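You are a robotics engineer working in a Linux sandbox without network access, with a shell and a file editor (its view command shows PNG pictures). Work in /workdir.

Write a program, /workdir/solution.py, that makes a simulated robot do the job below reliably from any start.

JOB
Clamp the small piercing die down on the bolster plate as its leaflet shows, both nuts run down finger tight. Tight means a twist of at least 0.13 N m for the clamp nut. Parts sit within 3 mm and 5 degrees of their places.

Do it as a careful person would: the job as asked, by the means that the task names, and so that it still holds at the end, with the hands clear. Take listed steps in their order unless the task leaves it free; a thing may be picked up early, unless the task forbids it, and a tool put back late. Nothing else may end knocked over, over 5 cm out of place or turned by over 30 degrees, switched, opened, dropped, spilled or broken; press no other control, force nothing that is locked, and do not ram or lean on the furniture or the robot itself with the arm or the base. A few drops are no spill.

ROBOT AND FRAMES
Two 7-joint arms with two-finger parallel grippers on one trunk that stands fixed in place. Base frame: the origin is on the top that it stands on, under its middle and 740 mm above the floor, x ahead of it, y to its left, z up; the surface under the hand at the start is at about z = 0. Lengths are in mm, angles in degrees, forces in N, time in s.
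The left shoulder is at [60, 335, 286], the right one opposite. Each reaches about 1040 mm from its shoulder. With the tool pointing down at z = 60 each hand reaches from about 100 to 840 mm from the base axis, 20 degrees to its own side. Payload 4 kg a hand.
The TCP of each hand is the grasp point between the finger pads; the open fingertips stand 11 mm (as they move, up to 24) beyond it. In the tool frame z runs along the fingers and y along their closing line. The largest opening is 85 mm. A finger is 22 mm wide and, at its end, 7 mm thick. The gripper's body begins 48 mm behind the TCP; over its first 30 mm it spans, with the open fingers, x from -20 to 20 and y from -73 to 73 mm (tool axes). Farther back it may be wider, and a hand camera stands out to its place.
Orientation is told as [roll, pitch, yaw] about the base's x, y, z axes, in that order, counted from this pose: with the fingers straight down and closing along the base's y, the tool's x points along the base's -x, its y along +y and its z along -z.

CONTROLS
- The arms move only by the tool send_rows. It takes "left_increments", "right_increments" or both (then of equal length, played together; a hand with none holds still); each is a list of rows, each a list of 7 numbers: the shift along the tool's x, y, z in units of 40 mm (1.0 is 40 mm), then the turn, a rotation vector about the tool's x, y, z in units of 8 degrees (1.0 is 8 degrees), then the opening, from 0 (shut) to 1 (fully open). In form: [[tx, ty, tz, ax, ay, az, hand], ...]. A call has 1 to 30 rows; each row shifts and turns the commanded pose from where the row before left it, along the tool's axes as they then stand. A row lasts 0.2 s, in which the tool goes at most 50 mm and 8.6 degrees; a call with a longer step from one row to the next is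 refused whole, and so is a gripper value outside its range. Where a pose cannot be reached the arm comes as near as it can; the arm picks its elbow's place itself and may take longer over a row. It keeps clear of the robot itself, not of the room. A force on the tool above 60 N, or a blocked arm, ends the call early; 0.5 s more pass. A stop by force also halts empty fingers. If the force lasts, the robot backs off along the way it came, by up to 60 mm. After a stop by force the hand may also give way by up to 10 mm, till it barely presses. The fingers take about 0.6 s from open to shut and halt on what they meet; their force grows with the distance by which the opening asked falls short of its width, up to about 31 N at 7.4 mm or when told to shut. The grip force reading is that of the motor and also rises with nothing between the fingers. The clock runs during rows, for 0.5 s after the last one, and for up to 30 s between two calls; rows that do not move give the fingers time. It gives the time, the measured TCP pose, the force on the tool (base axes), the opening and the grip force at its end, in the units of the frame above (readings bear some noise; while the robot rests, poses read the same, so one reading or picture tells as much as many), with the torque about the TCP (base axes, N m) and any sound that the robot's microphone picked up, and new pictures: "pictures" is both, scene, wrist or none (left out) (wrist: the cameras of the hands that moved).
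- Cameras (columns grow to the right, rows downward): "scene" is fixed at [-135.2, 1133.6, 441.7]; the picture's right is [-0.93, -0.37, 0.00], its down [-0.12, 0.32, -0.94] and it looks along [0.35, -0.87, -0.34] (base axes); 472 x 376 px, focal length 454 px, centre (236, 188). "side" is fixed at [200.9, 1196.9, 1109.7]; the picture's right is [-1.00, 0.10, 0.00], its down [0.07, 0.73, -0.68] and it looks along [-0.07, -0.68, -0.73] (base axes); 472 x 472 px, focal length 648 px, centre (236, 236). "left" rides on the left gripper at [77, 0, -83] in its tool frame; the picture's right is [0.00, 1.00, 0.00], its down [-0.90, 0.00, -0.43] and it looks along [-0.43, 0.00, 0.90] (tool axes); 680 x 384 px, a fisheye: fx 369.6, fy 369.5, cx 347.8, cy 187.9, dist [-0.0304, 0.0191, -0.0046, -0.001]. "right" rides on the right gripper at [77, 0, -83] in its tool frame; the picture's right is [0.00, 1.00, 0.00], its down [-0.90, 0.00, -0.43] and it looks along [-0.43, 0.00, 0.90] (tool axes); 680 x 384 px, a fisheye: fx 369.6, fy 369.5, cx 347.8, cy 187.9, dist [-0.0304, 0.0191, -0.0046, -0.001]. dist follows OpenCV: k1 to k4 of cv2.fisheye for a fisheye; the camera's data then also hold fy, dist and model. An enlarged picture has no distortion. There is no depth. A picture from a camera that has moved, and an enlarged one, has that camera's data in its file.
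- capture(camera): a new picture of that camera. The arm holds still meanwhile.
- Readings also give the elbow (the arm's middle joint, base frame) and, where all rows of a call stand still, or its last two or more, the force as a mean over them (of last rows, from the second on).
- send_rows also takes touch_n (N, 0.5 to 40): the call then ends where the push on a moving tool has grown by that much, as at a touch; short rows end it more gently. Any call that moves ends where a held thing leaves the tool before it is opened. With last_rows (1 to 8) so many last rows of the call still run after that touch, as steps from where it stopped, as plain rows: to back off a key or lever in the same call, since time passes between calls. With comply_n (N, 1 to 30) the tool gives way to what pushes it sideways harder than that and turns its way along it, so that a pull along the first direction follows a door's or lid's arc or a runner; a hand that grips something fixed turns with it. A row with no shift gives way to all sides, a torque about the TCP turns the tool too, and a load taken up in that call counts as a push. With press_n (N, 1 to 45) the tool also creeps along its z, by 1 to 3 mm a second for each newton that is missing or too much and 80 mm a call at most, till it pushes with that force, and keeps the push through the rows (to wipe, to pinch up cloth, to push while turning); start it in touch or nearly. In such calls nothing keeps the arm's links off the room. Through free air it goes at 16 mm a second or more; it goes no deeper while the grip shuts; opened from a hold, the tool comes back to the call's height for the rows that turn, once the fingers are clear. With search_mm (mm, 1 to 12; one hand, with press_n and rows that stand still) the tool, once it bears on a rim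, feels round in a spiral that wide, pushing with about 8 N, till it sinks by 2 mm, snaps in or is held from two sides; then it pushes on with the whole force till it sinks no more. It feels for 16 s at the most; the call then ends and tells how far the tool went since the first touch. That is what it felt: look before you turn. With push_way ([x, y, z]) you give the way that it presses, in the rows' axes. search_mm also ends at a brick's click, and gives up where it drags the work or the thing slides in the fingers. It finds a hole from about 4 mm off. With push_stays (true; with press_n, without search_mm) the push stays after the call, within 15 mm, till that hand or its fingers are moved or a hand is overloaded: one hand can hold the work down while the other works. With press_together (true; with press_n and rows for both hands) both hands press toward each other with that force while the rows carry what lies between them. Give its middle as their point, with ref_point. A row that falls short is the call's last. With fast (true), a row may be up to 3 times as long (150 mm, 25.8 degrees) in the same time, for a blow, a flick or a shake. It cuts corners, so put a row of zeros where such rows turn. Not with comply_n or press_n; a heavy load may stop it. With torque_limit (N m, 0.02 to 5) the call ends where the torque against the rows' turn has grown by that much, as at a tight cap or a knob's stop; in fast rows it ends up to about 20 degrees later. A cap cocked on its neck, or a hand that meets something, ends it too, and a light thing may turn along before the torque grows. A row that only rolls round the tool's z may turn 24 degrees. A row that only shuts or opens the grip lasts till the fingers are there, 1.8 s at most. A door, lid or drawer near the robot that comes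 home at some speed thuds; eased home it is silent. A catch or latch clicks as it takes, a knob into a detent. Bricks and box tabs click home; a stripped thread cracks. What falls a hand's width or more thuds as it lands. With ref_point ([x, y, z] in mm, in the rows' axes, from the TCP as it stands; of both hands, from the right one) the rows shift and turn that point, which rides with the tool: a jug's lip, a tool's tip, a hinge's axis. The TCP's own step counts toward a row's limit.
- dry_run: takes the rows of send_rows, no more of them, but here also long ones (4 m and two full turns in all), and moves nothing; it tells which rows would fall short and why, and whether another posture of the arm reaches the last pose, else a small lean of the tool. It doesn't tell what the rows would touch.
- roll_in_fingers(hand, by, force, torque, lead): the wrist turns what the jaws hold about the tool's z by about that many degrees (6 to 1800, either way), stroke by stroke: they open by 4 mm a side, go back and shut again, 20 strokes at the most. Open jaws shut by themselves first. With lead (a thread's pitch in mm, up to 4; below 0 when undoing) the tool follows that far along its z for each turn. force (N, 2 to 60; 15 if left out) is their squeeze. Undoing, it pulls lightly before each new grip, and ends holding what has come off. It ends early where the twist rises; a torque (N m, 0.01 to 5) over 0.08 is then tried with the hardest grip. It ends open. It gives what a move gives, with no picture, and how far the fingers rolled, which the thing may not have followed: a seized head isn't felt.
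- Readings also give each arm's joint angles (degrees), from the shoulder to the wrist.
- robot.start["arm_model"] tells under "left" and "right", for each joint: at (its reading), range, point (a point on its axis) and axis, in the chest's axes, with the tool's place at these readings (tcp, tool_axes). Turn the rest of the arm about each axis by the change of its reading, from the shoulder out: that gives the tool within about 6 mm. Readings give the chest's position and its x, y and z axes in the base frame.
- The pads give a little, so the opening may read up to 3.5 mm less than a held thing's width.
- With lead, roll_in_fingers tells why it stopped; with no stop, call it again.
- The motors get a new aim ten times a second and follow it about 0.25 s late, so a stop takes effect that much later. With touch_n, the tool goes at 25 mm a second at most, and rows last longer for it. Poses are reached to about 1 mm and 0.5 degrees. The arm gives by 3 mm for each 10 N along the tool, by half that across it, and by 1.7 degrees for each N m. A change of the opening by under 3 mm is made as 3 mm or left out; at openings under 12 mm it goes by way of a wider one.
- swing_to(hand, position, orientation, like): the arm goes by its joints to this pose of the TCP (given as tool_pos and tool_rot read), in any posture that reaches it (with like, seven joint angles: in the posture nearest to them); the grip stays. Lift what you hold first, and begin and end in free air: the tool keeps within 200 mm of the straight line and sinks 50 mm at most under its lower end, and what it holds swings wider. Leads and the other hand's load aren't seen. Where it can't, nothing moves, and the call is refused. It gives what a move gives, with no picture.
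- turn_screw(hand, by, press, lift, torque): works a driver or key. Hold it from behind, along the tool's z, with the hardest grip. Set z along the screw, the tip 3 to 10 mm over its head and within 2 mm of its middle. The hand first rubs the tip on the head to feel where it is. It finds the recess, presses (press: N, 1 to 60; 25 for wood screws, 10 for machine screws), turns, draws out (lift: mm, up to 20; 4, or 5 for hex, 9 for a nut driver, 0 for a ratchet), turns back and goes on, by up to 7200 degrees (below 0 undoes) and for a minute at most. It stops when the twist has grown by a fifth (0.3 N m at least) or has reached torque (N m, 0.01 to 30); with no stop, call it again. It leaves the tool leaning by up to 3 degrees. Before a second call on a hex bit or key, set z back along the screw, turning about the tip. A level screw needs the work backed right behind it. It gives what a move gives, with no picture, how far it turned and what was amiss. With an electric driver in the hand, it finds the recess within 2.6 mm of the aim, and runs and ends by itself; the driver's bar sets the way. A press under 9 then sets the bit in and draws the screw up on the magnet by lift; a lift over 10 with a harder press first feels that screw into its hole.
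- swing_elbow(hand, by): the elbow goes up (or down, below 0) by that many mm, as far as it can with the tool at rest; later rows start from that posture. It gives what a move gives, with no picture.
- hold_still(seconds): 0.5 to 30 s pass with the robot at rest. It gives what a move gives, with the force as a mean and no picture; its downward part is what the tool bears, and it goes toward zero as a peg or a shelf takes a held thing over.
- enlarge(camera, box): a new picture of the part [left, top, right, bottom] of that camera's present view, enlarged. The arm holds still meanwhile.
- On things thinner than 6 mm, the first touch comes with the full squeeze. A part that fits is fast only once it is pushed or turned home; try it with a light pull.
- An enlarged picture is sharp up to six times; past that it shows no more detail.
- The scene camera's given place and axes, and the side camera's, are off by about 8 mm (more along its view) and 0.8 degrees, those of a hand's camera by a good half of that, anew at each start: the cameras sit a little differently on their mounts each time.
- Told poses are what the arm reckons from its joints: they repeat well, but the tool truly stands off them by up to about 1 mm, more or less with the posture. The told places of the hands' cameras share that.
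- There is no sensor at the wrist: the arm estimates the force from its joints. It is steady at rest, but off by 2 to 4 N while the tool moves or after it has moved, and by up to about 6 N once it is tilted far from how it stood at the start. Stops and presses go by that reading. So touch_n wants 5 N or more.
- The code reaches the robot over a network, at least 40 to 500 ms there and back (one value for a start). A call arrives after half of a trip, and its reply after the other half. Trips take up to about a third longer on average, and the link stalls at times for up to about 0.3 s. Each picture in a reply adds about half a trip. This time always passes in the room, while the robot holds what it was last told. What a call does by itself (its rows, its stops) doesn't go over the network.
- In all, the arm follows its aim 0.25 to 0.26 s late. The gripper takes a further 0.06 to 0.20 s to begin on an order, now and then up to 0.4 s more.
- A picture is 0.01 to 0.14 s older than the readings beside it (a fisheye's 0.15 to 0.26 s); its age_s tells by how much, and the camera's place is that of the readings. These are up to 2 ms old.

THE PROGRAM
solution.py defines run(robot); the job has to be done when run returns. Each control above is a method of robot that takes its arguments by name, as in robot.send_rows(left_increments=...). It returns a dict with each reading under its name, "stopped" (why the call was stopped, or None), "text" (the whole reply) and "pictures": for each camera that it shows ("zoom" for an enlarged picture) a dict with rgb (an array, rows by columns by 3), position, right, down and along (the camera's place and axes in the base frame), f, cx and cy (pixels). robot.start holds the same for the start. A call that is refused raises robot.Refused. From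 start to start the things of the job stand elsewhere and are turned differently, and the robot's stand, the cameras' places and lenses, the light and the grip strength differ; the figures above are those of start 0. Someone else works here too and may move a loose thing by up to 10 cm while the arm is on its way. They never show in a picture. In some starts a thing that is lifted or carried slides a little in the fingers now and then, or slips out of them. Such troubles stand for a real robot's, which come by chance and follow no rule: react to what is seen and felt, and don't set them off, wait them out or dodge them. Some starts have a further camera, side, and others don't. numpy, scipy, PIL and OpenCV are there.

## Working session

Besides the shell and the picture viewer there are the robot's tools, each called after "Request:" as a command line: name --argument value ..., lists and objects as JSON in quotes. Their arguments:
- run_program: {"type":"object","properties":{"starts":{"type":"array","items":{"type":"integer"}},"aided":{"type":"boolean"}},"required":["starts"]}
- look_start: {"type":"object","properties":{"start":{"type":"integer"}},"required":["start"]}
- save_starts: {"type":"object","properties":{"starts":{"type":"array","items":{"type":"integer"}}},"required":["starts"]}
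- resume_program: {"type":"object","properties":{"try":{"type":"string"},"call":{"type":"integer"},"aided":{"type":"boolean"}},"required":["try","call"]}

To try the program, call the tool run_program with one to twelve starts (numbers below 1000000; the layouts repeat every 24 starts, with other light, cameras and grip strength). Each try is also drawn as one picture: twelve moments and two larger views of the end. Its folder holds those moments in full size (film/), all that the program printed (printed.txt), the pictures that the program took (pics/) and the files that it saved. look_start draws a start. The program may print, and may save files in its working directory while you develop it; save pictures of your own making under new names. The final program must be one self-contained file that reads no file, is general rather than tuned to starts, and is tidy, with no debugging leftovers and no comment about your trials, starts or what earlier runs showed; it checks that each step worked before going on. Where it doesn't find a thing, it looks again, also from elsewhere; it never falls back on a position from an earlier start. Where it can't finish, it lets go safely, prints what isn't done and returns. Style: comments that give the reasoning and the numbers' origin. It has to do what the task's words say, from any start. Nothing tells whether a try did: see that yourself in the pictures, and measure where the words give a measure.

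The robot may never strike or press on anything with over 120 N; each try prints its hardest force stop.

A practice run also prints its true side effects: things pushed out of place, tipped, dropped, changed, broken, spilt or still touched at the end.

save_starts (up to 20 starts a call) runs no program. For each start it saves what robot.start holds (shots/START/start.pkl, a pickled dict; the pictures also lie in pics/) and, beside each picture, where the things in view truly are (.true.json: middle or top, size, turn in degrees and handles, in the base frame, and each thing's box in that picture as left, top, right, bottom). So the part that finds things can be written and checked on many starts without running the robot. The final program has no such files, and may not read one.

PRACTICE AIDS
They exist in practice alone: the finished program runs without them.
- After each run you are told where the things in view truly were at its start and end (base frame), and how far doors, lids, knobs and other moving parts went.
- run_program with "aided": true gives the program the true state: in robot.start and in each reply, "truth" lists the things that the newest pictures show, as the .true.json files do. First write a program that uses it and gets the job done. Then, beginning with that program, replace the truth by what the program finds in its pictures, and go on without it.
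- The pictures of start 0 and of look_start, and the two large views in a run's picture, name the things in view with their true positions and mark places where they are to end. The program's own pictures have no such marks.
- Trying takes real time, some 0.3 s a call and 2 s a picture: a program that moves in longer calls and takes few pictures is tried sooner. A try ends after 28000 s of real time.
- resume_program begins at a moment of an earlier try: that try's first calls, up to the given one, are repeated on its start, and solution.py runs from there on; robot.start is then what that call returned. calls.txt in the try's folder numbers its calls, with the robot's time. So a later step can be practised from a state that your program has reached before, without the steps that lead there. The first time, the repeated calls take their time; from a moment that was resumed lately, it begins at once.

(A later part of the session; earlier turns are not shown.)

Request:
run_program --starts '[3,1,14]' --aided true

```text
start 3: the program ran to its end; ended at 1559 s after 829 calls; force stops 0; side effects: none; picture: runs/022_start3/film.png
truly, at the start (base frame, mm): piercing die middle [121.0, 133.0, 15.0], turned 0.0 degrees; riser block middle [387.0, 438.0, 13.0], turned -154.0 degrees; heel block middle [190.0, 211.0, 19.0], turned 152.0 degrees; hairpin strap middle [187.0, 0.0, 6.0], turned 90.0 degrees; clamp washer middle [394.0, -41.0, 15.0], turned -95.0 degrees; riser block middle [242.0, 515.0, 13.0], turned 29.0 degrees; heel block middle [317.0, 587.0, 19.0], turned 147.0 degrees; hairpin strap middle [546.0, -54.0, 6.0], turned 120.0 degrees; clamp washer middle [390.0, -95.0, 15.0], turned -95.0 degrees; clamp nut middle [492.0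, 44.0, 9.0], turned -82.0 degrees; clamp nut middle [223.0, -184.0, 9.0], turned -147.0 degrees; clamping leaflet middle [556.0, 304.0, 133.0], turned -85.0 degrees; washer rest middle [392.0, -68.0, 6.0], turned -95.0 degrees; trial blank middle [331.0, -305.0, 40.0], turned -90.0 degrees; blank stand middle [346.0, -305.0, 20.0], turned -90.0 degrees; die insert middle [226.0, -285.0, 7.0], turned 90.0 degrees
truly, at the end (base frame, mm): piercing die middle [345.0, 170.0, 65.0], turned -90.0 degrees; riser block middle [346.0, 206.0, 37.0], turned 90.0 degrees; heel block middle [346.0, 310.0, 43.0], turned 92.0 degrees; hairpin strap middle [187.0, 0.0, 6.0], turned 90.0 degrees; clamp washer middle [394.0, -41.0, 15.0], turned -95.0 degrees; riser block middle [346.0, 134.0, 37.0], turned 90.0 degrees; heel block middle [325.0, 376.0, 19.0], turned 24.0 degrees; hairpin strap middle [546.0, -54.0, 6.0], turned 120.0 degrees; clamp washer middle [390.0, -95.0, 15.0], turned -95.0 degrees; clamp nut middle [492.0, 44.0, 9.0], turned -82.0 degrees; clamp nut middle [223.0, -184.0, 9.0], turned -147.0 degrees; clamping leaflet middle [556.0, 304.0, 133.0], turned -85.0 degrees; washer rest middle [392.0, -68.0, 6.0], turned -95.0 degrees
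  at right [107. -99. 634.] [-105.  -33. -108.   82.  -32.   87.  -44.]
  at right [104. -35. 583.] [-101.  -44. -128.   52.  -34.   96.  -20.]
  at right [ -20. -588.  609.] [-104.   41. -107.  104.   38.   90.   22.]
  at left [190. 316. 686.] [  9.  17.  50.  92. -13.  77.  42.]
  at left [-26. 347. 698.] [  6. -13.  55. 113.  11.  74.  36.]
  at left [  6. 369. 701.] [ 32.  -9.   8. 115.   1.  74.  36.]
Trying again: a heel block is nowhere to be seen.
[280.3 239.9 305.1] [{'centre': [346.0, 310.0, 43.0], 'yaw': 92.0, 'tilt': 0, 'foot_top_z': [24.0, 62.0]}, {'centre': [325.0, 376.0, 19.0], 'yaw': 24.0, 'tilt': 0, 'foot_top_z': [0.0, 38.0]}]
  at left [181. 333. 689.] [  2.  16.  40.  91. -10.  77. -11.]
  at left [ -8. 330. 701.] [ -6. -10.  47. 113.   7.  74.  -9.]
  at left [  4. 359. 702.] [ 23.  -9.   1. 115.   0.  74. -12.]
  at left [143. 367. 697.] [-18.  12.  69. 101. -11.  75.  15.]
  at right [  44. -267.  702.] [ -90.   -8. -142.  100.   -5.   74.  -21.]
  at right [ 128. -173.  671.] [-119.  -23. -138.   83.  -16.   80.   -8.]
  at right [130. -63. 604.] [-108.  -40. -148.   52.  -20.   92.   23.]
  at right [  45. -272.  703.] [ -92.   -7. -144.  100.   -5.   73.   29.]
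  at right [ 128. -170.  669.] [-119.  -24. -137.   82.  -16.   80.   42.]
  at right [130. -61. 603.] [-108.  -41. -148.   52.  -20.   93.   73.]
  at right [  -8. -462.  680.] [-112.   22.  -92.  104.   22.   78.   46.]
  at left [214. 290. 675.] [ 18.  21.  65.  92. -20.  79. -50.]
  at left [-60. 381. 686.] [ 19. -19.  61. 113.  17.  76. -74.]
  at left [ 14. 381. 701.] [ 43. -10.  18. 115.   3.  74. -67.]
  at left [183. 328. 688.] [  4.  16.  43.  92. -12.  77.  40.]
  at left [-14. 333. 700.] [ -3. -11.  49. 113.   9.  74.  39.]
  at left [  4. 363. 702.] [ 26.  -9.   4. 115.   0.  74.  37.]
  at left [124. 368. 700.] [-24.   9.  60. 101.  -8.  74.  11.]
  at right [  50. -272.  703.] [ -97.   -7. -150.  100.   -4.   74.  -72.]
  at right [ 131. -176.  672.] [-120.  -23. -139.   83.  -15.   80.  -59.]
  at right [132. -65. 606.] [-109.  -40. -149.   52.  -19.   92.  -28.]
Trying again: a heel block is nowhere to be seen.
[340.6 170.7 305.3] [{'centre': [346.0, 310.0, 43.0], 'yaw': 92.0, 'tilt': 0, 'foot_top_z': [24.0, 62.0]}, {'centre': [325.0, 376.0, 19.0], 'yaw': 24.0, 'tilt': 0, 'foot_top_z': [0.0, 38.0]}]
Not done: the heel block could not be mounted. Still to be mounted: heel block, hairpin strap, hairpin strap, clamp washer, clamp washer, clamp nut, clamp nut.

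start 1: the program ran to its end; ended at 1098 s after 398 calls; force stops 0; side effects: none; picture: runs/022_start1/film.png
truly, at the start (base frame, mm): piercing die middle [301.0, 481.0, 15.0], turned -155.0 degrees; riser block middle [561.0, 433.0, 13.0], turned -116.0 degrees; heel block middle [200.0, 210.0, 19.0], turned -97.0 degrees; hairpin strap middle [170.0, 113.0, 6.0], turned -47.0 degrees; clamp washer middle [305.0, -55.0, 15.0], turned -97.0 degrees; riser block middle [169.0, 374.0, 13.0], turned 5.0 degrees; heel block middle [424.0, 525.0, 19.0], turned 154.0 degrees; hairpin strap middle [395.0, -132.0, 6.0], turned -45.0 degrees; clamp washer middle [299.0, -109.0, 15.0], turned -97.0 degrees; clamp nut middle [250.0, -209.0, 9.0], turned -128.0 degrees; clamp nut middle [175.0, 5.0, 9.0], turned 171.0 degrees; washer rest middle [302.0, -82.0, 6.0], turned -97.0 degrees; clamping leaflet middle [630.0, 141.0, 133.0], turned -91.0 degrees; trial blank middle [331.0, -305.0, 40.0], turned -90.0 degrees; blank stand middle [346.0, -305.0, 20.0], turned -90.0 degrees
truly, at the end (base frame, mm): piercing die middle [346.0, 170.0, 65.0], turned -90.0 degrees; riser block middle [346.0, 206.0, 37.0], turned 90.0 degrees; heel block middle [347.0, 32.0, 43.0], turned -127.0 degrees; hairpin strap middle [346.0, 69.0, 68.0], turned -90.0 degrees; clamp washer middle [345.0, 252.0, 77.0], turned -8.0 degrees; riser block middle [346.0, 134.0, 37.0], turned -90.0 degrees; heel block middle [347.0, 311.0, 43.0], turned -26.0 degrees; hairpin strap middle [345.0, 273.0, 68.0], turned 90.0 degrees; clamp washer middle [346.0, 89.0, 77.0], turned 1.0 degrees; clamp nut middle [346.0, 88.0, 89.0], turned -73.0 degrees; clamp nut middle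 [346.0, 252.0, 89.0], turned -15.0 degrees; washer rest middle [303.0, -82.0, 6.0], turned -92.0 degrees; clamping leaflet middle [630.0, 141.0, 133.0], turned -91.0 degrees; die insert middle [226.0, -365.0, 7.0], turned -90.0 degrees; trial blank middle [331.0, -305.0, 40.0], turned -90.0 degrees; blank stand middle [346.0, -305.0, 20.0], turned -90.0 degrees
4] [0.89]
PLAN clamp nut right transfer 0.0 0 0.0 0.0 [173.97   4.65  -0.  ]
  at right [ 296. -236.  621.] [ 24.  38. -70. 115.  43.  58.  26.]
 down None [-0.32 -0.18  0.75 -0.1  -0.2  -0.03] [-0.6 -0.4  1.1]
 grip 18.9 19.0 [-0.44 -0.48 -0.45  0.    0.5  -0.03] [-0.8 -1.2  0.5]
 held 0.98 [ 0.25 -0.7   0.01 -0.    0.    0.1 ]
  at right [249. -40. 525.] [  58.   56.  -17.   48.   15.   78. -101.]
 in hand [0.76, 0.39, 0.4, 0.19, 0.06] [ 0.03 -0.05 -0.13  0.16  0.1  -0.  ] 18.9
 put False -0.69 [-0.27 -0.4  10.4   0.06  0.32 -0.22] [-1.7 -2.9  3.2]
 roll 360 360.0 None [345.9 251.8 118.3] 29.2 [-0.2 -1.  -0.3]
 nut 0.89 [-0.17 -0.28  9.06  0.    0.   -0.2 ]
 roll 1800 970.0 None [345.8 251.9 115.3] 29.2 [-0.2 -1.4 -1.1]
 nut 0.91 [-0.53 -0.01  4.53  0.   -0.   49.1 ]
 roll 1292 820.0 the twist at the wrist rose to the torque asked for [345.9 252.2 110.5] 29.2 [ 0.1 -2.  -0.3]
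 nut 0.89 [ 0.13 -0.09  0.62  0.    0.   47.66]
 roll 487 2.0 the twist at the wrist rose to the torque asked for [345.5 251.9 110. ] 29.2 [ 0.  -1.   0.2]
PLAN clamp nut left transfer 1.92 0 10.0 0.0 [ 248.93 -209.78   -0.  ]
  at right [  68. -337.  707.] [ -2.   1.  41. 107.  -0.  73.  74.]
  at left [177.  64. 591.] [ 67.  44.  -6.  72.   5.  65. -45.]
spot clamp nut [0.98, 0.36] [0.87]
PLAN clamp nut left transfer 1.25 0 10.0 0.0 [ 249.27 -209.03   -0.  ]
  at left [174.  67. 594.] [ 68.  43.  -6.  72.   5.  64. -47.]
 down None [ 0.02  0.18 -0.85  0.2   0.1   0.26] [-1.8 -0.9  1.1]
 grip 19.1 19.0 [-0.03  0.09  0.25 -0.1  -0.1  -0.04] [ 0.2 -0.6  1.8]
 held 0.55 [ 0.42 -0.99 -0.04  0.    0.   -0.04]
  at left [161. 219. 679.] [ 50.  21.  12. 114.  -6.  46. -74.]
 in hand [0.92, 0.86, 0.49, 0.25, 0.12] [-0.14  0.22 -0.38  0.06  0.06 -0.04] 19.1
 put False -0.64 [-0.15 -0.2  10.56 -0.34 -0.11 -0.05] [-1.5 -0.5  9.5]
 roll 360 360.0 None [346.2  88.4 116.9] 29.2 [-0.3 -0.5  2.9]
 nut 0.91 [-0.19 -0.43  8.93  0.    0.   -0.86]
 roll 1800 840.0 None [345.9  88.  113.6] 29.2 [-0.1 -0.4  1.5]
 nut 0.97 [-0.26 -0.33  5.12  0.   -0.   -1.93]
 roll 1412 900.0 None [345.9  88.3 110.9] 29.2 [ 0.1 -1.   1.7]
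 nut 0.96 [-0.06 -0.54  0.76  0.   -0.   -3.07]
 roll 516 71.0 the twist at the wrist rose to the torque asked for [346.4  88.4 109.6] 29.2 [-0.9 -2.5  1.5]
 nut 0.94 [-0.16 -0.2   0.43  0.    0.   38.3 ]
 roll 449 1.0 the twist at the wrist rose to the torque asked for [345.7  88.4 110. ] 29.2 [-1.4 -0.6  1.5]
The die is clamped: all parts are at their places and both nuts are tight.

start 14: the program ran to its end; ended at 977 s after 418 calls; force stops 5, the hardest at 74 N; side effects: none; picture: runs/022_start14/film.png
truly, at the start (base frame, mm): piercing die middle [72.0, 200.0, 15.0], turned 138.0 degrees; riser block middle [286.0, 352.0, 13.0], turned 89.0 degrees; heel block middle [262.0, 445.0, 19.0], turned -104.0 degrees; hairpin strap middle [381.0, -18.0, 6.0], turned -1.0 degrees; clamp washer middle [282.0, -117.0, 15.0], turned -61.0 degrees; riser block middle [267.0, 601.0, 13.0], turned 127.0 degrees; heel block middle [160.0, 342.0, 19.0], turned 17.0 degrees; hairpin strap middle [374.0, -167.0, 6.0], turned 93.0 degrees; clamp washer middle [308.0, -164.0, 15.0], turned -61.0 degrees; clamp nut middle [178.0, -23.0, 9.0], turned -5.0 degrees; clamp nut middle [145.0, 69.0, 9.0], turned -87.0 degrees; clamping leaflet middle [550.0, 192.0, 133.0], turned -91.0 degrees; light switch rocker middle [685.0, 450.0, 503.0], turned to 7.0 degrees (shut -7.0, open 7.0); washer rest middle [295.0, -140.0, 6.0], turned -61.0 degrees
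truly, at the end (base frame, mm): piercing die middle [72.0, 200.0, 15.0], turned 138.0 degrees; riser block middle [286.0, 352.0, 13.0], turned 89.0 degrees; heel block middle [262.0, 445.0, 19.0], turned -104.0 degrees; hairpin strap middle [381.0, -18.0, 6.0], turned -1.0 degrees; clamp washer middle [282.0, -117.0, 15.0], turned -61.0 degrees; riser block middle [291.0, 166.0, 35.0], turned 13.0 degrees; heel block middle [160.0, 342.0, 19.0], turned 17.0 degrees; hairpin strap middle [374.0, -167.0, 6.0], turned 93.0 degrees; clamp washer middle [308.0, -164.0, 15.0], turned -61.0 degrees; clamp nut middle [178.0, -23.0, 9.0], turned -5.0 degrees; clamp nut middle [145.0, 69.0, 9.0], turned -87.0 degrees; clamping leaflet middle [550.0, 192.0, 133.0], turned -91.0 degrees; trial blank middle [281.0, -305.0, 40.0], turned -90.0 degrees; die leaflet middle [580.0, -580.0, 133.0], turned -90.0 degrees; blank stand middle [296.0, -305.0, 20.0], turned -90.0 degrees; die insert middle [176.0, -365.0, 7.0], turned -90.0 degrees
truly, parts that move: light switch rocker turns from -7 (shut) to 7 (open) degrees: 7 at the start, 7 to 7 on the way, 7 at the end; door lever turns from 0 (shut) to 40 (open) degrees: -0 at the start, -0 to -0 on the way, -0 at the end
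2.   23.]
  at right [ -11. -469.  677.] [-113.   23.  -92.  104.   23.   78.   45.]
  at left [213. 291. 676.] [ 17.  21.  64.  92. -19.  79.  -1.]
  at left [-59. 381. 686.] [ 20. -19.  62. 113.  17.  76. -23.]
  at left [ 13. 382. 701.] [ 43. -10.  17. 115.   3.  74. -17.]
  at left [191. 317. 685.] [  9.  18.  50.  92. -14.  77. -57.]
  at left [-26. 348. 697.] [  7. -13.  56. 113.  11.  75. -64.]
  at left [  8. 370. 702.] [ 33.  -9.   9. 115.   2.  74. -65.]
  at left [-53. 440. 676.] [ 40. -23.  94. 101.  23.  79. -25.]
  at right [  49. -271.  703.] [ -96.   -8. -149.  100.   -4.   74.   28.]
  at right [ 131. -175.  671.] [-120.  -23. -139.   82.  -15.   80.   41.]
  at right [131. -65. 605.] [-109.  -40. -150.   52.  -19.   92.   73.]
  at right [  -9. -223.  687.] [ -63.  -17. -104.  100.  -17.   77.  -58.]
  at right [ 109. -105.  638.] [-106.  -32. -110.   82.  -30.   86.  -46.]
  at right [106. -38. 586.] [-102.  -44. -130.   51.  -32.   96.  -21.]
  at right [ -22. -573.  620.] [-106.   38. -105.  104.   37.   88.   25.]
  at left [109. 553. 640.] [ 99. -34.  96.  92.  34.  85.  -5.]
  at left [-120.  505.  624.] [ 42. -37.  61. 113.  32.  88.   1.]
  at left [ 43. 430. 694.] [ 77. -14.  42. 116.  10.  75.  22.]
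stock riser block 1.06 [325.63 351.34   0.  ] -1.73
Trying again: neither arm can get at the riser block.
[280.6 239.7 304.2] [{'centre': [286.0, 352.0, 13.0], 'yaw': 89.0, 'tilt': 0, 'foot_top_z': [0.0, 26.0]}, {'centre': [291.0, 166.0, 35.0], 'yaw': 13.0, 'tilt': 90, 'foot_top_z': [24.0, 46.0]}]
Trying again: neither arm can get at the riser block.
[280.4 240.  304.1] [{'centre': [286.0, 352.0, 13.0], 'yaw': 89.0, 'tilt': 0, 'foot_top_z': [0.0, 26.0]}, {'centre': [291.0, 166.0, 35.0], 'yaw': 13.0, 'tilt': 90, 'foot_top_z': [24.0, 46.0]}]
Trying again: neither arm can get at the riser block.
[280.4 240.  304.2] [{'centre': [286.0, 352.0, 13.0], 'yaw': 89.0, 'tilt': 0, 'foot_top_z': [0.0, 26.0]}, {'centre': [291.0, 166.0, 35.0], 'yaw': 13.0, 'tilt': 90, 'foot_top_z': [24.0, 46.0]}]
Trying again: neither arm can get at the riser block.
[280.4 240.  304.1] [{'centre': [286.0, 352.0, 13.0], 'yaw': 89.0, 'tilt': 0, 'foot_top_z': [0.0, 26.0]}, {'centre': [291.0, 166.0, 35.0], 'yaw': 13.0, 'tilt': 90, 'foot_top_z': [24.0, 46.0]}]
Not done: the riser block could not be mounted. Still to be mounted: riser block, riser block, piercing die, heel block, heel block, hairpin strap, hairpin strap, clamp washer, clamp washer, clamp nut, clamp nut.
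```

```bash
cd /workdir; grep -v '^  at' runs/022_start3/printed.txt | head -90
```

```text
calibrate left [ 0.48  0.17 11.35  0.64 -0.    0.1 ] [345.9  170.11   0.07   0.08  -0.04  89.93] 0.83
calibrate right [ 0.92 -1.11  1.8   0.14 -0.32 -0.25] [345.19 170.78   0.01   0.08  -0.05  90.37] 0.85
leaflet [460. 288.] 5.0 [array([ 332. , -302.8])]
stock piercing die 1.74 [119.25 132.95   0.  ] 0.6
stock clamp washer 2.08 [389.46 -92.82  12.  ] 0.0
stock clamp washer 2.04 [393.68 -39.05  12.  ] 0.0
stock heel block 2.09 [316.08 586.72  -0.  ] 0.01
stock heel block 1.88 [187.47 211.45   0.  ] 0.0
stock riser block 1.97 [241.4  514.09  -0.  ] 119.37
stock riser block 1.83 [386.27 438.     0.  ] 115.72
stock hairpin strap 2.05 [186.17  -0.55  -0.  ] 90.63
stock hairpin strap 1.9 [545.77 -51.3    0.  ] 120.5
stock clamp nut 1.92 [ 223.96 -183.65   -0.  ] 0.98
stock clamp nut 1.86 [491.01  46.13   0.  ] 5.53
PLAN riser block left transfer 0.5 0 0 0.0 [386.27 438.     0.  ]
spot riser block [0.99, 0.42] [1.0, 0.49]
PLAN riser block left transfer 0.0 0 0 0.0 [386.36 438.1    0.  ]
 down None [ 0.12 -0.39  0.42 -0.2  -0.1  -0.43] [0.1 1.6 1.5]
 grip 68.0 68 [ 0.03 -0.66  0.62 -0.2   0.   -0.03] [-0.4  0.  -0.4]
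 held 0.9 [ 0.07 -0.14  0.01  0.   -0.    0.18]
Trying again: the left arm stopped as it rose: stopped in row 5 (left hand): the held thing left the tool; the commanded pose is now the measured one.
[386.3 438.2  95.8] [{'centre': [390.0, 432.0, 13.0], 'yaw': -161.0, 'tilt': 0, 'foot_top_z': [0.0, 26.0]}, {'centre': [242.0, 515.0, 13.0], 'yaw': 29.0, 'tilt': 0, 'foot_top_z': [0.0, 26.0]}]
spot riser block [0.96, 0.4] [1.0, 0.48]
PLAN riser block left transfer 0.0 0 0 0.0 [390.11 431.94   0.  ]
spot riser block [0.96, 0.42] [1.0, 0.47]
PLAN riser block left transfer 0.0 0 0 0.0 [390.22 431.77   0.  ]
 down None [-0.07 -0.16  0.42  0.   -0.1   0.06] [0.1 1.2 0. ]
 grip 68.0 68 [-0.01  0.28  0.32  0.    0.    0.06] [ 1.8  0.6 -0.7]
 held 0.95 [ 0.15  0.01  0.02 -0.   -0.   -0.  ]
 in hand [0.88, 0.85, 0.42, 0.07, 0.1] [ 0.05 -0.28 -2.19 -0.22  0.03 -0.03] 68.0
 put True 0.01 [ 0.23 -0.33  0.01  0.   -0.2   0.03] [ 0.9  0.1 -1.7]
 check riser block 0.85 [ 0.1  -0.27  0.   -0.   -0.   -0.08]
PLAN riser block left transfer 1.0 -10 0 0.0 [241.4  514.09  -0.  ]
spot riser block [0.95, 0.51] [1.0, 0.3]
PLAN riser block left transfer 1.0 -10 0 0.0 [241.55 515.12  -0.  ]
 down None [-0.27  0.13  0.82  0.03  0.    0.16] [-0.2  0.   0. ]
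 grip 68.0 68 [ 0.45 -0.1   0.19  0.03  0.1   0.16] [ 0.2  0.1 -0.4]
 held 0.96 [ 0.15  0.38  0.11  0.   -0.    0.16]
 in hand [0.21, 0.9, 0.9, 0.09, 0.06] [-0.01 -0.13 -3.35  0.14  0.04 -0.04] 68.0
 put True 0.44 [-0.03  0.66  0.44  0.22 -0.04 -0.22] [ 0.   2.  -3.5]
 check riser block 0.87 [-0.35  0.41  0.    0.   -0.   -0.35]
PLAN piercing die right transfer 0.5 0 0 0.0 [119.25 132.95   0.  ]
spot piercing die [0.85, 0.15] [0.95]
PLAN piercing die right transfer 0.0 0 0 0.0 [119.64 133.56   0.  ]
 down None [ 0.14 -0.05  0.01 -0.1  -0.2   0.23] [-0.1 -0.5  1. ]
 grip 50.2 50 [ 0.04  0.24  0.01  0.1  -0.4   0.33] [ 0.1 -1.6  0.2]
 held 0.8 [-0.28 -0.09 -0.05 -0.    0.    0.35]
 in hand [0.94, 0.89, 0.18, 0.19, 0.25] [-0.34  0.1   0.22 -0.02  0.86 -0.05] 50.2
 put True -0.16 [-0.47 -0.44 -0.16  0.12 -0.08 -0.02] [-0.4  0.1 -8.1]
 check piercing die 0.92 [-0.41 -0.65 -0.   -0.    0.   -0.23]
PLAN heel block left transfer 0.5 0 0 0.0 [316.08 586.72  -0.  ]
spot heel block [0.99, 0.46] [0.97]
PLAN heel block left transfer 0.0 0 0 0.0 [316.72 586.72   0.  ]
 down None [-0.02 -0.02  0.23  0.   -0.   -0.09] [ 0.1 -0.2  0.1]
 grip 36.1 36 [ 0.08 -0.02  0.13  0.   -0.   -0.19] [0.1 0.1 0.4]
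 held 0.87 [-0.17 -0.    0.14  0.    0.   -0.  ]
Trying again: the left arm stopped on its way: stopped in row 21 (left hand): the held thing left the tool; the commanded pose is now the measured one.
[340.4 360.  155.9] [{'centre': [190.0, 211.0, 19.0], 'yaw': 152.0, 'tilt': 0, 'foot_top_z': [0.0, 38.0]}, {'centre': [325.0, 376.0, 19.0], 'yaw': 24.0, 'tilt': 0, 'foot_top_z': [0.0, 38.0]}]
stock heel block 2.15 [324.67 375.3   -0.  ] 0.0
PLAN heel block left transfer 1.0 -10 0 0.0 [324.67 375.3   -0.  ]
spot heel block [0.99, 0.46] []
Trying again: the heel block is not where it was.
[325.2 376.7 158.2] [{'centre': [190.0, 211.0, 19.0], 'yaw': 152.0, 'tilt': 0, 'foot_top_z': [0.0, 38.0]}, {'centre': [325.0, 376.0, 19.0], 'yaw': 24.0, 'tilt': 0, 'foot_top_z': [0.0, 38.0]}]
stock heel block 0.91 [323.77 325.25  74.  ] -0.0
PLAN heel block left transfer 0.0 0 0 0.0 [323.77 325.25  74.  ]
spot heel block [0.28, 0.21] []
Trying again: the heel block is not where it was.
[323.6 325.6 155.8] [{'centre': [190.0, 211.0, 19.0], 'yaw': 152.0, 'tilt': 0, 'foot_top_z': [0.0, 38.0]}, {'centre': [325.0, 376.0, 19.0], 'yaw': 24.0, 'tilt': 0, 'foot_top_z': [0.0, 38.0]}]
Trying again: a heel block is nowhere to be seen.
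[339.7 170.8 304.8] [{'centre': [190.0, 211.0, 19.0], 'yaw': 152.0, 'tilt': 0, 'foot_top_z': [0.0, 38.0]}, {'centre': [325.0, 376.0, 19.0], 'yaw': 24.0, 'tilt': 0, 'foot_top_z': [0.0, 38.0]}]
stock heel block 0.95 [346.79 333.74  74.  ] -0.0
PLAN heel block left transfer 0.5 0 0 0.0 [346.79 333.74  74.  ]
spot heel block [0.32, 0.3] []
Trying again: the heel block is not where it was.
[346.2 333.3 154.8] [{'centre': [190.0, 211.0, 19.0], 'yaw': 152.0, 'tilt': 0, 'foot_top_z': [0.0, 38.0]}, {'centre': [325.0, 376.0, 19.0], 'yaw': 24.0, 'tilt': 0, 'foot_top_z': [0.0, 38.0]}]
Trying again: a heel block is nowhere to be seen.
[339.7 170.5 305.1] [{'centre': [190.0, 211.0, 19.0], 'yaw': 152.0, 'tilt': 0, 'foot_top_z': [0.0, 38.0]}, {'centre': [325.0, 376.0, 19.0], 'yaw': 24.0, 'tilt': 0, 'foot_top_z': [0.0, 38.0]}]
Trying again: a heel block is nowhere to be seen.
[281.1 239.6 305. ] [{'centre': [190.0, 211.0, 19.0], 'yaw': 152.0, 'tilt': 0, 'foot_top_z': [0.0, 38.0]}, {'centre': [325.0, 376.0, 19.0], 'yaw': 24.0, 'tilt': 0, 'foot_top_z': [0.0, 38.0]}]
Trying again: a heel block is nowhere to be seen.
[338.8 170.4 304.7] [{'centre': [190.0, 211.0, 19.0], 'yaw': 152.0, 'tilt': 0, 'foot_top_z': [0.0, 38.0]}, {'centre': [325.0, 376.0, 19.0], 'yaw': 24.0, 'tilt': 0, 'foot_top_z': [0.0, 38.0]}]
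stock heel block 0.98 [215.46 180.94   0.  ] 0.0
PLAN heel block right transfer 1.0 10 0 0.0 [187.47 211.45   0.  ]
spot heel block [0.99, 0.38] [0.99]
PLAN heel block right transfer 1.0 10 0 0.0 [188.3  211.74   0.  ]
 down None [ 0.66 -0.23 -0.32  0.13  0.2  -0.19] [-0.1 -0.8  0.8]
 grip 36.1 36 [-0.49  0.24  0.6   0.18  0.3   0.1 ] [-0.8 -0.4  0.6]
 held 0.88 [ 0.01 -0.14 -0.09 -0.   -0.    0.  ]
 in hand [0.8, 0.77, 0.47, 0.31, 0.31] [ 0.09 -0.08 -0.1  -0.05 -0.07  0.  ] 36.1
 put False -0.29 [-0.16  0.37 -0.29  0.18  0.38  0.08] [-0.2  1.5  3.8]
```

```bash
cd /workdir && grep -v '^  at' runs/022_start14/printed.txt | head -70 | cut -c1-260
```

```text
calibrate left [-1.37  1.59 -5.39  0.27 -0.23 -0.22] [295.14 170.36  -0.03   0.13  -0.03  89.9 ] 0.87
calibrate right [ 0.51 -4.75 -6.32  0.42 -0.22 -0.22] [295.85 170.33  -0.03  -0.07  -0.03  89.84] 0.83
leaflet [454. 189.] -1.0 [array([ 281. , -304.5])]
stock piercing die 1.54 [ 71.87 201.32   0.  ] 137.49
stock clamp washer 2.27 [ 308.07 -163.65   12.  ] 0.0
stock clamp washer 2.06 [ 281.93 -116.3    12.  ] 0.0
stock heel block 1.86 [160.54 343.41  -0.  ] 0.0
stock heel block 1.83 [261.09 443.63   0.  ] 0.0
stock riser block 2.09 [266.45 600.14   0.  ] 37.5
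stock riser block 1.78 [285.14 352.03   0.  ] -1.2
stock hairpin strap 1.8 [381.65 -18.5   -0.  ] -0.59
stock hairpin strap 1.7 [ 374.79 -167.27   -0.  ] 92.54
stock clamp nut 1.83 [144.31  69.43   0.  ] -0.4
stock clamp nut 1.79 [177.54 -22.01   0.  ] 28.63
PLAN riser block left transfer 1.5 -10 0 0.0 [266.45 600.14   0.  ]
spot riser block [0.96, 0.45] [1.0, 0.51]
PLAN riser block left transfer 1.0 -10 0 0.0 [267.44 601.19   0.  ]
 down None [-0.39 -0.3   0.24  0.26  0.3   0.32] [-0.4 -0.4  0.6]
 grip 0.0 68 [-0.29  0.53 -3.54  0.06  0.1   0.32] [-0.8 -0.1  7.4]
Trying again: the fingers shut to 0 mm at the riser block.
[266.8 602.9  26.6] [{'centre': [286.0, 352.0, 13.0], 'yaw': 89.0, 'tilt': 0, 'foot_top_z': [0.0, 26.0]}, {'centre': [325.0, 593.0, 13.0], 'yaw': 125.0, 'tilt': 0, 'foot_top_z': [0.0, 26.0]}]
spot riser block [0.22, 0.21] []
stock riser block 2.06 [324.89 593.26   0.  ] 35.35
PLAN riser block left transfer 1.0 -10 0 0.0 [324.89 593.26   0.  ]
spot riser block [0.97, 0.44] [0.92, 0.51]
PLAN riser block left transfer 1.0 -10 0 0.0 [325.86 592.78   0.  ]
 down None [-0.3   0.13 -0.19  0.01  0.    0.05] [ 0.2 -1.1  0.1]
 grip 68.0 68 [-0.21  0.24 -0.61  0.01  0.    0.05] [-0.3 -0.8 -1. ]
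 held 0.86 [-0.37 -1.51  0.19 -0.   -0.   -0.06]
 in hand [0.82, 0.77, 0.09, 0.07, 0.04] [ 0.07  0.27  0.45 -0.52  0.02  0.01] 68.0
 put True 37.45 [-0.31 -0.04 37.45  0.2   0.07 -0.26] [ 0.9 -0.6 -2.6]
 in hand [0.82, 0.76, 0.09, 0.07, 0.06] [ 0.04  0.21  0.5  -0.66  0.06  0.05] 68.0
 in hand [0.84, 0.77, 0.1, 0.06, 0.03] [ 0.03  0.19  0.49 -0.67  0.06  0.05] 68.0
 put True 37.07 [ 0.47  0.59 37.07 -0.2  -0.13 -0.22] [-0.4 -0.8 -1.1]
 in hand [0.79, 0.72, 0.1, 0.0, 0.04] [-0.03  0.15  0.62 -0.72  0.13  0.11] 68.0
 in hand [0.82, 0.72, 0.12, -0.0, 0.05] [-0.02  0.11  0.6  -0.74  0.14  0.11] 68.0
 put True 36.87 [-1.43 -0.21 36.87 -0.2  -0.13 -0.32] [ 0.7 -0.5 -2.8]
 in hand [0.82, 0.68, 0.11, -0.0, 0.04] [-0.02  0.14  0.7  -0.78  0.18  0.14] 68.0
 in hand [0.79, 0.66, 0.1, -0.0, 0.06] [-0.02  0.11  0.68 -0.78  0.18  0.14] 68.0
 put True 37.07 [ 0.87  0.69 37.07 -0.2   0.36 -0.11] [-1.2  0.5 -3.2]
 in hand [0.86, 0.31, 0.07, 0.01, 0.07] [ 0.04  0.24  1.11 -0.63  0.01  0.01] 68.0
 in hand [0.82, 0.32, 0.06, 0.01, 0.07] [ 0.01  0.11  1.02 -0.67  0.01  0.01] 68.0
 put True 36.66 [ 0.38 -1.62 36.65  0.   -0.13 -0.12] [ 0.  -0.6 -1.5]
 in hand [0.78, 0.1, 0.12, 0.0, 0.05] [-0.    0.07  1.18 -0.74  0.07  0.06] 68.0
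 in hand [0.79, 0.1, 0.15, 0.01, 0.06] [ 0.    0.07  1.18 -0.74  0.08  0.06] 68.0
 put True 36.37 [-0.01  1.59 36.37 -0.2   0.36  0.29] [ 0.5  0.6 -3. ]
 in hand [0.82, 0.1, 0.1, 0.02, 0.04] [ 0.02  0.11  1.63 -1.04  0.01  0.  ] 68.0
 in hand [0.91, 0.83, 0.13, 0.07, 0.06] [0.01 0.51 0.41 0.01 0.   0.  ] 68.0
 put True 0.67 [-0.1   0.8   0.67  0.06  0.11 -0.27] [ 0.4 -1.  -2.1]
Trying again: the riser block stops 38 mm above its place.
[420.4 603.3  22.7] [{'centre': [286.0, 352.0, 13.0], 'yaw': 89.0, 'tilt': 0, 'foot_top_z': [0.0, 26.0]}, {'centre': [420.0, 602.0, 13.0], 'yaw': 90.0, 'tilt': 0, 'foot_top_z': [0.0, 26.0]}]
spot riser block [0.98, 0.56] [0.89, 0.31]
PLAN riser block left transfer 1.0 -10 0 0.0 [420.07 602.14   0.  ]
spot riser block [0.98, 0.57] [0.89, 0.31]
PLAN riser block left transfer 1.0 -10 0 0.0 [420.17 601.97   0.  ]
 down None [-0.36  0.02 -0.38  0.1   0.   -0.01] [0.1 0.  0.4]
 grip 68.0 68 [-0.03 -0.08 -0.23 -0.48 -0.1   0.08] [-0.3 -0.6  0.6]
 held 0.89 [ 0.2  -1.05  0.18 -0.    0.    0.22]
 in hand [0.82, 0.78, 0.07, 0.06, 0.05] [-0.04  0.14  0.3  -0.4   0.05  0.05] 68.0
 put True 37.05 [-0.24 -0.55 37.05 -0.2   0.07 -0.17] [-0.8  0.2 -3.1]
 in hand [0.8, 0.46, 0.09, -0.03, 0.03] [-0.01 -0.07  0.85 -1.82  0.08  0.06] 68.0
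 in hand [0.8, 0.47, 0.09, 0.04, 0.03] [-0.02 -0.04  0.86 -1.8   0.08  0.06] 68.0
 put True 34.96 [-0.89 -1.13 34.96 -0.4   0.46 -0.04] [ 0.7  2.  -0.7]
 in hand [0.8, 0.46, 0.07, -0.01, 0.03] [-0.01 -0.06  0.87 -1.84  0.08  0.06] 68.0
 in hand [0.8, 0.48, 0.07, 0.04, 0.03] [-0.02 -0.05  0.88 -1.83  0.08  0.06] 68.0
 put True 36.85 [-1.27  0.25 36.85 -0.2   0.17  0.01] [-1.1  0.9 -2.8]
 in hand [0.77, 0.44, 0.08, -0.02, 0.03] [ 0.   -0.09  0.97 -1.94  0.03  0.02] 68.0
 in hand [0.8, 0.44, 0.09, -0.02, 0.03] [-0.01 -0.07  0.97 -1.91  0.03  0.02] 68.0
 put True 36.62 [ 1.21 -0.36 36.62  0.5  -0.03 -0.05] [ 0.   0.3 -4. ]
 in hand [0.77, 0.45, 0.09, -0.01, 0.03] [-0.02 -0.14  1.07 -1.94 -0.02 -0.01] 68.0
```

```bash
cd /workdir && grep -v '^  at' runs/022_start14/printed.txt | sed -n 70,130p | cut -c1-260; ls runs/022_start14/pics | head -60; sed -n 55,110p runs/022_start14/calls.txt | cut -c1-200
```

```text
 in hand [0.77, 0.45, 0.09, -0.01, 0.03] [-0.02 -0.14  1.07 -1.94 -0.02 -0.01] 68.0
 in hand [0.78, 0.17, 0.1, -0.01, 0.04] [-0.01 -0.13  1.07 -1.93 -0.01 -0.01] 68.0
 put True 36.25 [ 0.23 -1.95 36.24 -0.2   0.17 -0.09] [ 0.1  0.3 -2.1]
 in hand [0.78, 0.0, 0.06, -0.01, 0.03] [-0.01 -0.17  1.18 -1.95 -0.08 -0.06] 68.0
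 in hand [0.78, 0.08, 0.07, -0.0, 0.03] [-0.01 -0.14  1.19 -1.94 -0.07 -0.06] 68.0
 put True 36.25 [-0.28  1.15 36.25 -0.2   0.17 -0.09] [-0.8 -0.8 -2.8]
 in hand [0.77, 0.09, 0.06, -0.03, 0.03] [-0.01 -0.22  1.33 -2.4  -0.09 -0.07] 68.0
 in hand [0.89, 0.82, 0.13, 0.06, 0.04] [ 0.    0.31  0.33 -0.18 -0.05 -0.04] 68.0
 put True 0.61 [ 0.05  0.18  0.61 -0.1  -0.    0.14] [-1.1  0.6 -1.4]
Trying again: the riser block stops 38 mm above its place.
[480.1 602.   22.5] [{'centre': [286.0, 352.0, 13.0], 'yaw': 89.0, 'tilt': 0, 'foot_top_z': [0.0, 26.0]}, {'centre': [480.0, 602.0, 13.0], 'yaw': 90.0, 'tilt': 0, 'foot_top_z': [0.0, 26.0]}]
spot riser block [0.98, 0.54] [0.92, 0.34]
PLAN riser block left transfer 1.0 -10 0 0.0 [480.57 601.4    0.  ]
spot riser block [0.98, 0.55] [0.88, 0.34]
PLAN riser block left transfer 1.0 -10 0 0.0 [480.55 600.97   0.  ]
 down None [-0.58  0.05 -0.44  0.27 -0.   -0.16] [-0.1  0.4 -0.4]
 grip 68.0 68 [-0.51 -0.05 -0.05  0.04 -0.2   0.23] [-0.2  0.2 -1.2]
 held 0.83 [-0.03 -0.65  0.15 -0.    0.    0.08]
 in hand [0.88, 0.82, 0.12, 0.06, 0.06] [ 0.03  0.21  0.4  -0.5   0.05  0.03] 68.0
 put True 36.91 [-0.06 -0.3  36.91 -0.1   0.07 -0.01] [-0.2 -1.1 -2.7]
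 in hand [0.91, 0.53, 0.11, 0.09, 0.04] [ 0.04  0.09  0.69 -2.04  0.1   0.08] 68.0
 in hand [0.91, 0.81, 0.1, 0.07, 0.07] [ 0.02  0.26  0.22 -0.06  0.04  0.04] 68.0
 put True 37.63 [-0.19 -0.45 37.63  0.06  0.07 -0.32] [-0.5  0.6 -2.1]
 in hand [0.87, 0.79, 0.1, 0.07, 0.05] [ 0.03  0.24  0.32 -0.17  0.08  0.07] 68.0
 in hand [0.89, 0.82, 0.1, 0.07, 0.06] [ 0.03  0.25  0.31 -0.16  0.08  0.07] 68.0
 put True 37.24 [-1.27 -0.11 37.24 -0.34 -0.23 -0.38] [ 0.2  0.4 -2.1]
 in hand [0.89, 0.82, 0.1, 0.06, 0.04] [ 0.03  0.22  0.52 -0.67  0.08  0.06] 68.0
 in hand [0.88, 0.8, 0.1, 0.05, 0.04] [ 0.03  0.21  0.51 -0.66  0.08  0.06] 68.0
 put True 25.23 [-2.33  1.51 25.24  0.16  0.66 -0.2 ] [1.9 0.8 0. ]
 in hand [0.06, 0.02, 0.05, 0.07, 0.14] [  0.14   0.08 -12.97  -0.1    0.01   0.01] 48.0
 pushed 25.04 [0.  0.8 4.3]
 in hand [0.1, 0.03, 0.02, 0.06, 0.03] [ 0.   -0.08  0.53 -0.17 -0.   -0.  ] 48.0
 put True 35.82 [-2.51 -0.18 35.83  0.76 -0.63 -0.23] [-0.4  0.2  1.5]
 in hand [0.11, 0.08, 0.0, 0.02, 0.07] [-0.   -0.06  0.43 -0.12 -0.   -0.  ] 44.8
 in hand [0.0, 0.3, -0.02, 0.04, 0.21] [ 0.02  0.04 -3.47 -0.04  0.    0.  ] 20.0
Trying again: the riser block has slipped out.
[295.2 203.3  49.9] [{'centre': [286.0, 352.0, 13.0], 'yaw': 89.0, 'tilt': 0, 'foot_top_z': [0.0, 26.0]}, {'centre': [291.0, 166.0, 35.0], 'yaw': 13.0, 'tilt': 90, 'foot_top_z': [24.0, 46.0]}]
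stock riser block 0.91 [313.26 325.2   62.  ] -0.48
PLAN riser block right transfer 1.0 10 0 0.0 [313.26 325.2   62.  ]
spot riser block [0.36, 0.32] []
Trying again: the riser block is not where it was.
[314.4 324.3 146.5] [{'centre': [286.0, 352.0, 13.0], 'yaw': 89.0, 'tilt': 0, 'foot_top_z': [0.0, 26.0]}, {'centre': [291.0, 166.0, 35.0], 'yaw': 13.0, 'tilt': 90, 'foot_top_z': [24.0, 46.0]}]
stock riser block 1.07 [ 458.57 -241.23   -0.  ] 90.01
PLAN riser block right transfer 0.0 0 0 0.0 [ 458.57 -241.23   -0.  ]
spot riser block [0.5, 0.45] [0.34, 0.31]
 two views 0.37 [ 464.49 -253.22    7.68    7.      7.49   89.8 ]
Trying again: the riser block is not where it was.
[ 451.6 -256.8  165.6] [{'centre': [286.0, 352.0, 13.0], 'yaw': 89.0, 'tilt': 0, 'foot_top_z': [0.0, 26.0]}, {'centre': [291.0, 166.0, 35.0], 'yaw': 13.0, 'tilt': 90, 'foot_top_z': [24.0, 46.0]}]
stock riser block 1.06 [325.63 351.34   0.  ] -1.73
Trying again: neither arm can get at the riser block.
[280.6 239.7 304.2] [{'centre': [286.0, 352.0, 13.0], 'yaw': 89.0, 'tilt': 0, 'foot_top_z': [0.0, 26.0]}, {'centre': [291.0, 166.0, 35.0], 'yaw': 13.0, 'tilt': 90, 'foot_top_z': [24.0, 46.0]}]
Trying again: neither arm can get at the riser block.
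[280.4 240.  304.1] [{'centre': [286.0, 352.0, 13.0], 'yaw': 89.0, 'tilt': 0, 'foot_top_z': [0.0, 26.0]}, {'centre': [291.0, 166.0, 35.0], 'yaw': 13.0, 'tilt': 90, 'foot_top_z': [24.0, 46.0]}]
Trying again: neither arm can get at the riser block.
[280.4 240.  304.2] [{'centre': [286.0, 352.0, 13.0], 'yaw': 89.0, 'tilt': 0, 'foot_top_z': [0.0, 26.0]}, {'centre': [291.0, 166.0, 35.0], 'yaw': 13.0, 'tilt': 90, 'foot_top_z': [24.0, 46.0]}]
Trying again: neither arm can get at the riser block.
[280.4 240.  304.1] [{'centre': [286.0, 352.0, 13.0], 'yaw': 89.0, 'tilt': 0, 'foot_top_z': [0.0, 26.0]}, {'centre': [291.0, 166.0, 35.0], 'yaw': 13.0, 'tilt': 90, 'foot_top_z': [24.0, 46.0]}]
Not done: the riser block could not be mounted. Still to be mounted: riser block, riser block, piercing die, heel block, heel block, hairpin strap, hairpin strap, clamp washer, clamp washer, clamp nut, clamp nut.
000_left.json
000_left.png
000_right.json
000_right.png
000_scene.json
000_scene.png
000_side.json
000_side.png
006_zoom.json
006_zoom.png
009_zoom.json
009_zoom.png
012_zoom.json
012_zoom.png
015_zoom.json
015_zoom.png
017_zoom.json
017_zoom.png
020_zoom.json
020_zoom.png
022_zoom.json
022_zoom.png
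026_zoom.json
026_zoom.png
029_zoom.json
029_zoom.png
031_zoom.json
031_zoom.png
034_zoom.json
034_zoom.png
036_zoom.json
036_zoom.png
039_zoom.json
039_zoom.png
041_zoom.json
041_zoom.png
045_zoom.json
045_zoom.png
062_left.json
062_left.png
065_zoom.json
065_zoom.png
068_zoom.json
068_zoom.png
070_zoom.json
070_zoom.png
072_zoom.json
072_zoom.png
075_zoom.json
075_zoom.png
091_zoom.json
091_zoom.png
096_zoom.json
096_zoom.png
102_zoom.json
102_zoom.png
105_zoom.json
105_zoom.png
111_zoom.json
111_zoom.png
55 151.5 s send_rows
56 151.9 s enlarge
57 155.4 s send_rows
58 155.8 s enlarge
59 164.1 s send_rows
60 164.6 s enlarge
61 166.6 s send_rows
62 167.1 s dry_run
63 169.2 s send_rows
64 170.5 s send_rows
65 171.8 s send_rows
66 173.1 s send_rows
67 174.5 s send_rows
68 177.1 s send_rows
69 178.4 s send_rows
70 179.7 s send_rows
71 181.0 s send_rows
72 182.4 s send_rows
73 184.3 s send_rows
74 184.7 s enlarge
75 187.4 s send_rows
76 194.4 s send_rows
77 196.4 s send_rows
78 196.8 s enlarge
79 198.4 s send_rows
80 199.7 s send_rows
81 201.0 s send_rows
82 202.3 s send_rows
83 204.2 s send_rows
84 204.7 s enlarge
85 206.2 s send_rows
86 206.6 s enlarge
87 208.2 s send_rows
88 209.6 s send_rows
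89 210.8 s send_rows
90 212.2 s send_rows
91 214.1 s send_rows
92 214.5 s enlarge
93 216.1 s send_rows
94 216.6 s enlarge
95 218.2 s send_rows
96 219.5 s send_rows
97 220.8 s send_rows
98 222.1 s send_rows
99 224.0 s send_rows
100 224.4 s enlarge
101 226.3 s send_rows
102 226.7 s enlarge
103 228.3 s send_rows
104 229.6 s send_rows
105 230.9 s send_rows
106 232.3 s send_rows
107 234.1 s send_rows
108 234.5 s enlarge
109 236.2 s send_rows
110 236.7 s enlarge
```

```bash
cd /workdir && cat dev/mont.py; ls runs/022_start14/pics/*.png | sed -n 17,34p; ls runs/022_start14/film; python3 dev/mont.py /tmp/m.png 3 0 0.6 $(ls runs/022_start14/pics/*zoom.png | sed -n 18,23p)
```

```text
import sys
from PIL import Image, ImageDraw
# usage: mont.py out cols rot scale files...
out,cols,rot,sc=sys.argv[1],int(sys.argv[2]),int(sys.argv[3]),float(sys.argv[4])
ims=[]
for f in sys.argv[5:]:
    im=Image.open(f).convert('RGB').rotate(rot,expand=True)
    im=im.resize((int(im.width*sc),int(im.height*sc)),Image.LANCZOS)
    ImageDraw.Draw(im).text((3,3),f.split('/')[-1],fill=(255,255,0))
    ims.append(im)
w=max(i.width for i in ims);h=max(i.height for i in ims)
W=Image.new('RGB',(w*min(cols,len(ims)),h*((len(ims)+cols-1)//cols)))
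for k,i in enumerate(ims): W.paste(i,(k%cols*w,k//cols*h))
W.save(out)
runs/022_start14/pics/039_zoom.png
runs/022_start14/pics/041_zoom.png
runs/022_start14/pics/045_zoom.png
runs/022_start14/pics/062_left.png
runs/022_start14/pics/065_zoom.png
runs/022_start14/pics/068_zoom.png
runs/022_start14/pics/070_zoom.png
runs/022_start14/pics/072_zoom.png
runs/022_start14/pics/075_zoom.png
runs/022_start14/pics/091_zoom.png
runs/022_start14/pics/096_zoom.png
runs/022_start14/pics/102_zoom.png
runs/022_start14/pics/105_zoom.png
runs/022_start14/pics/111_zoom.png
runs/022_start14/pics/114_zoom.png
runs/022_start14/pics/120_zoom.png
runs/022_start14/pics/122_zoom.png
runs/022_start14/pics/129_zoom.png
00_0s.png
01_29s.png
02_66s.png
03_148s.png
04_194s.png
05_241s.png
06_300s.png
07_372s.png
08_460s.png
09_647s.png
10_818s.png
11_977s.png
```

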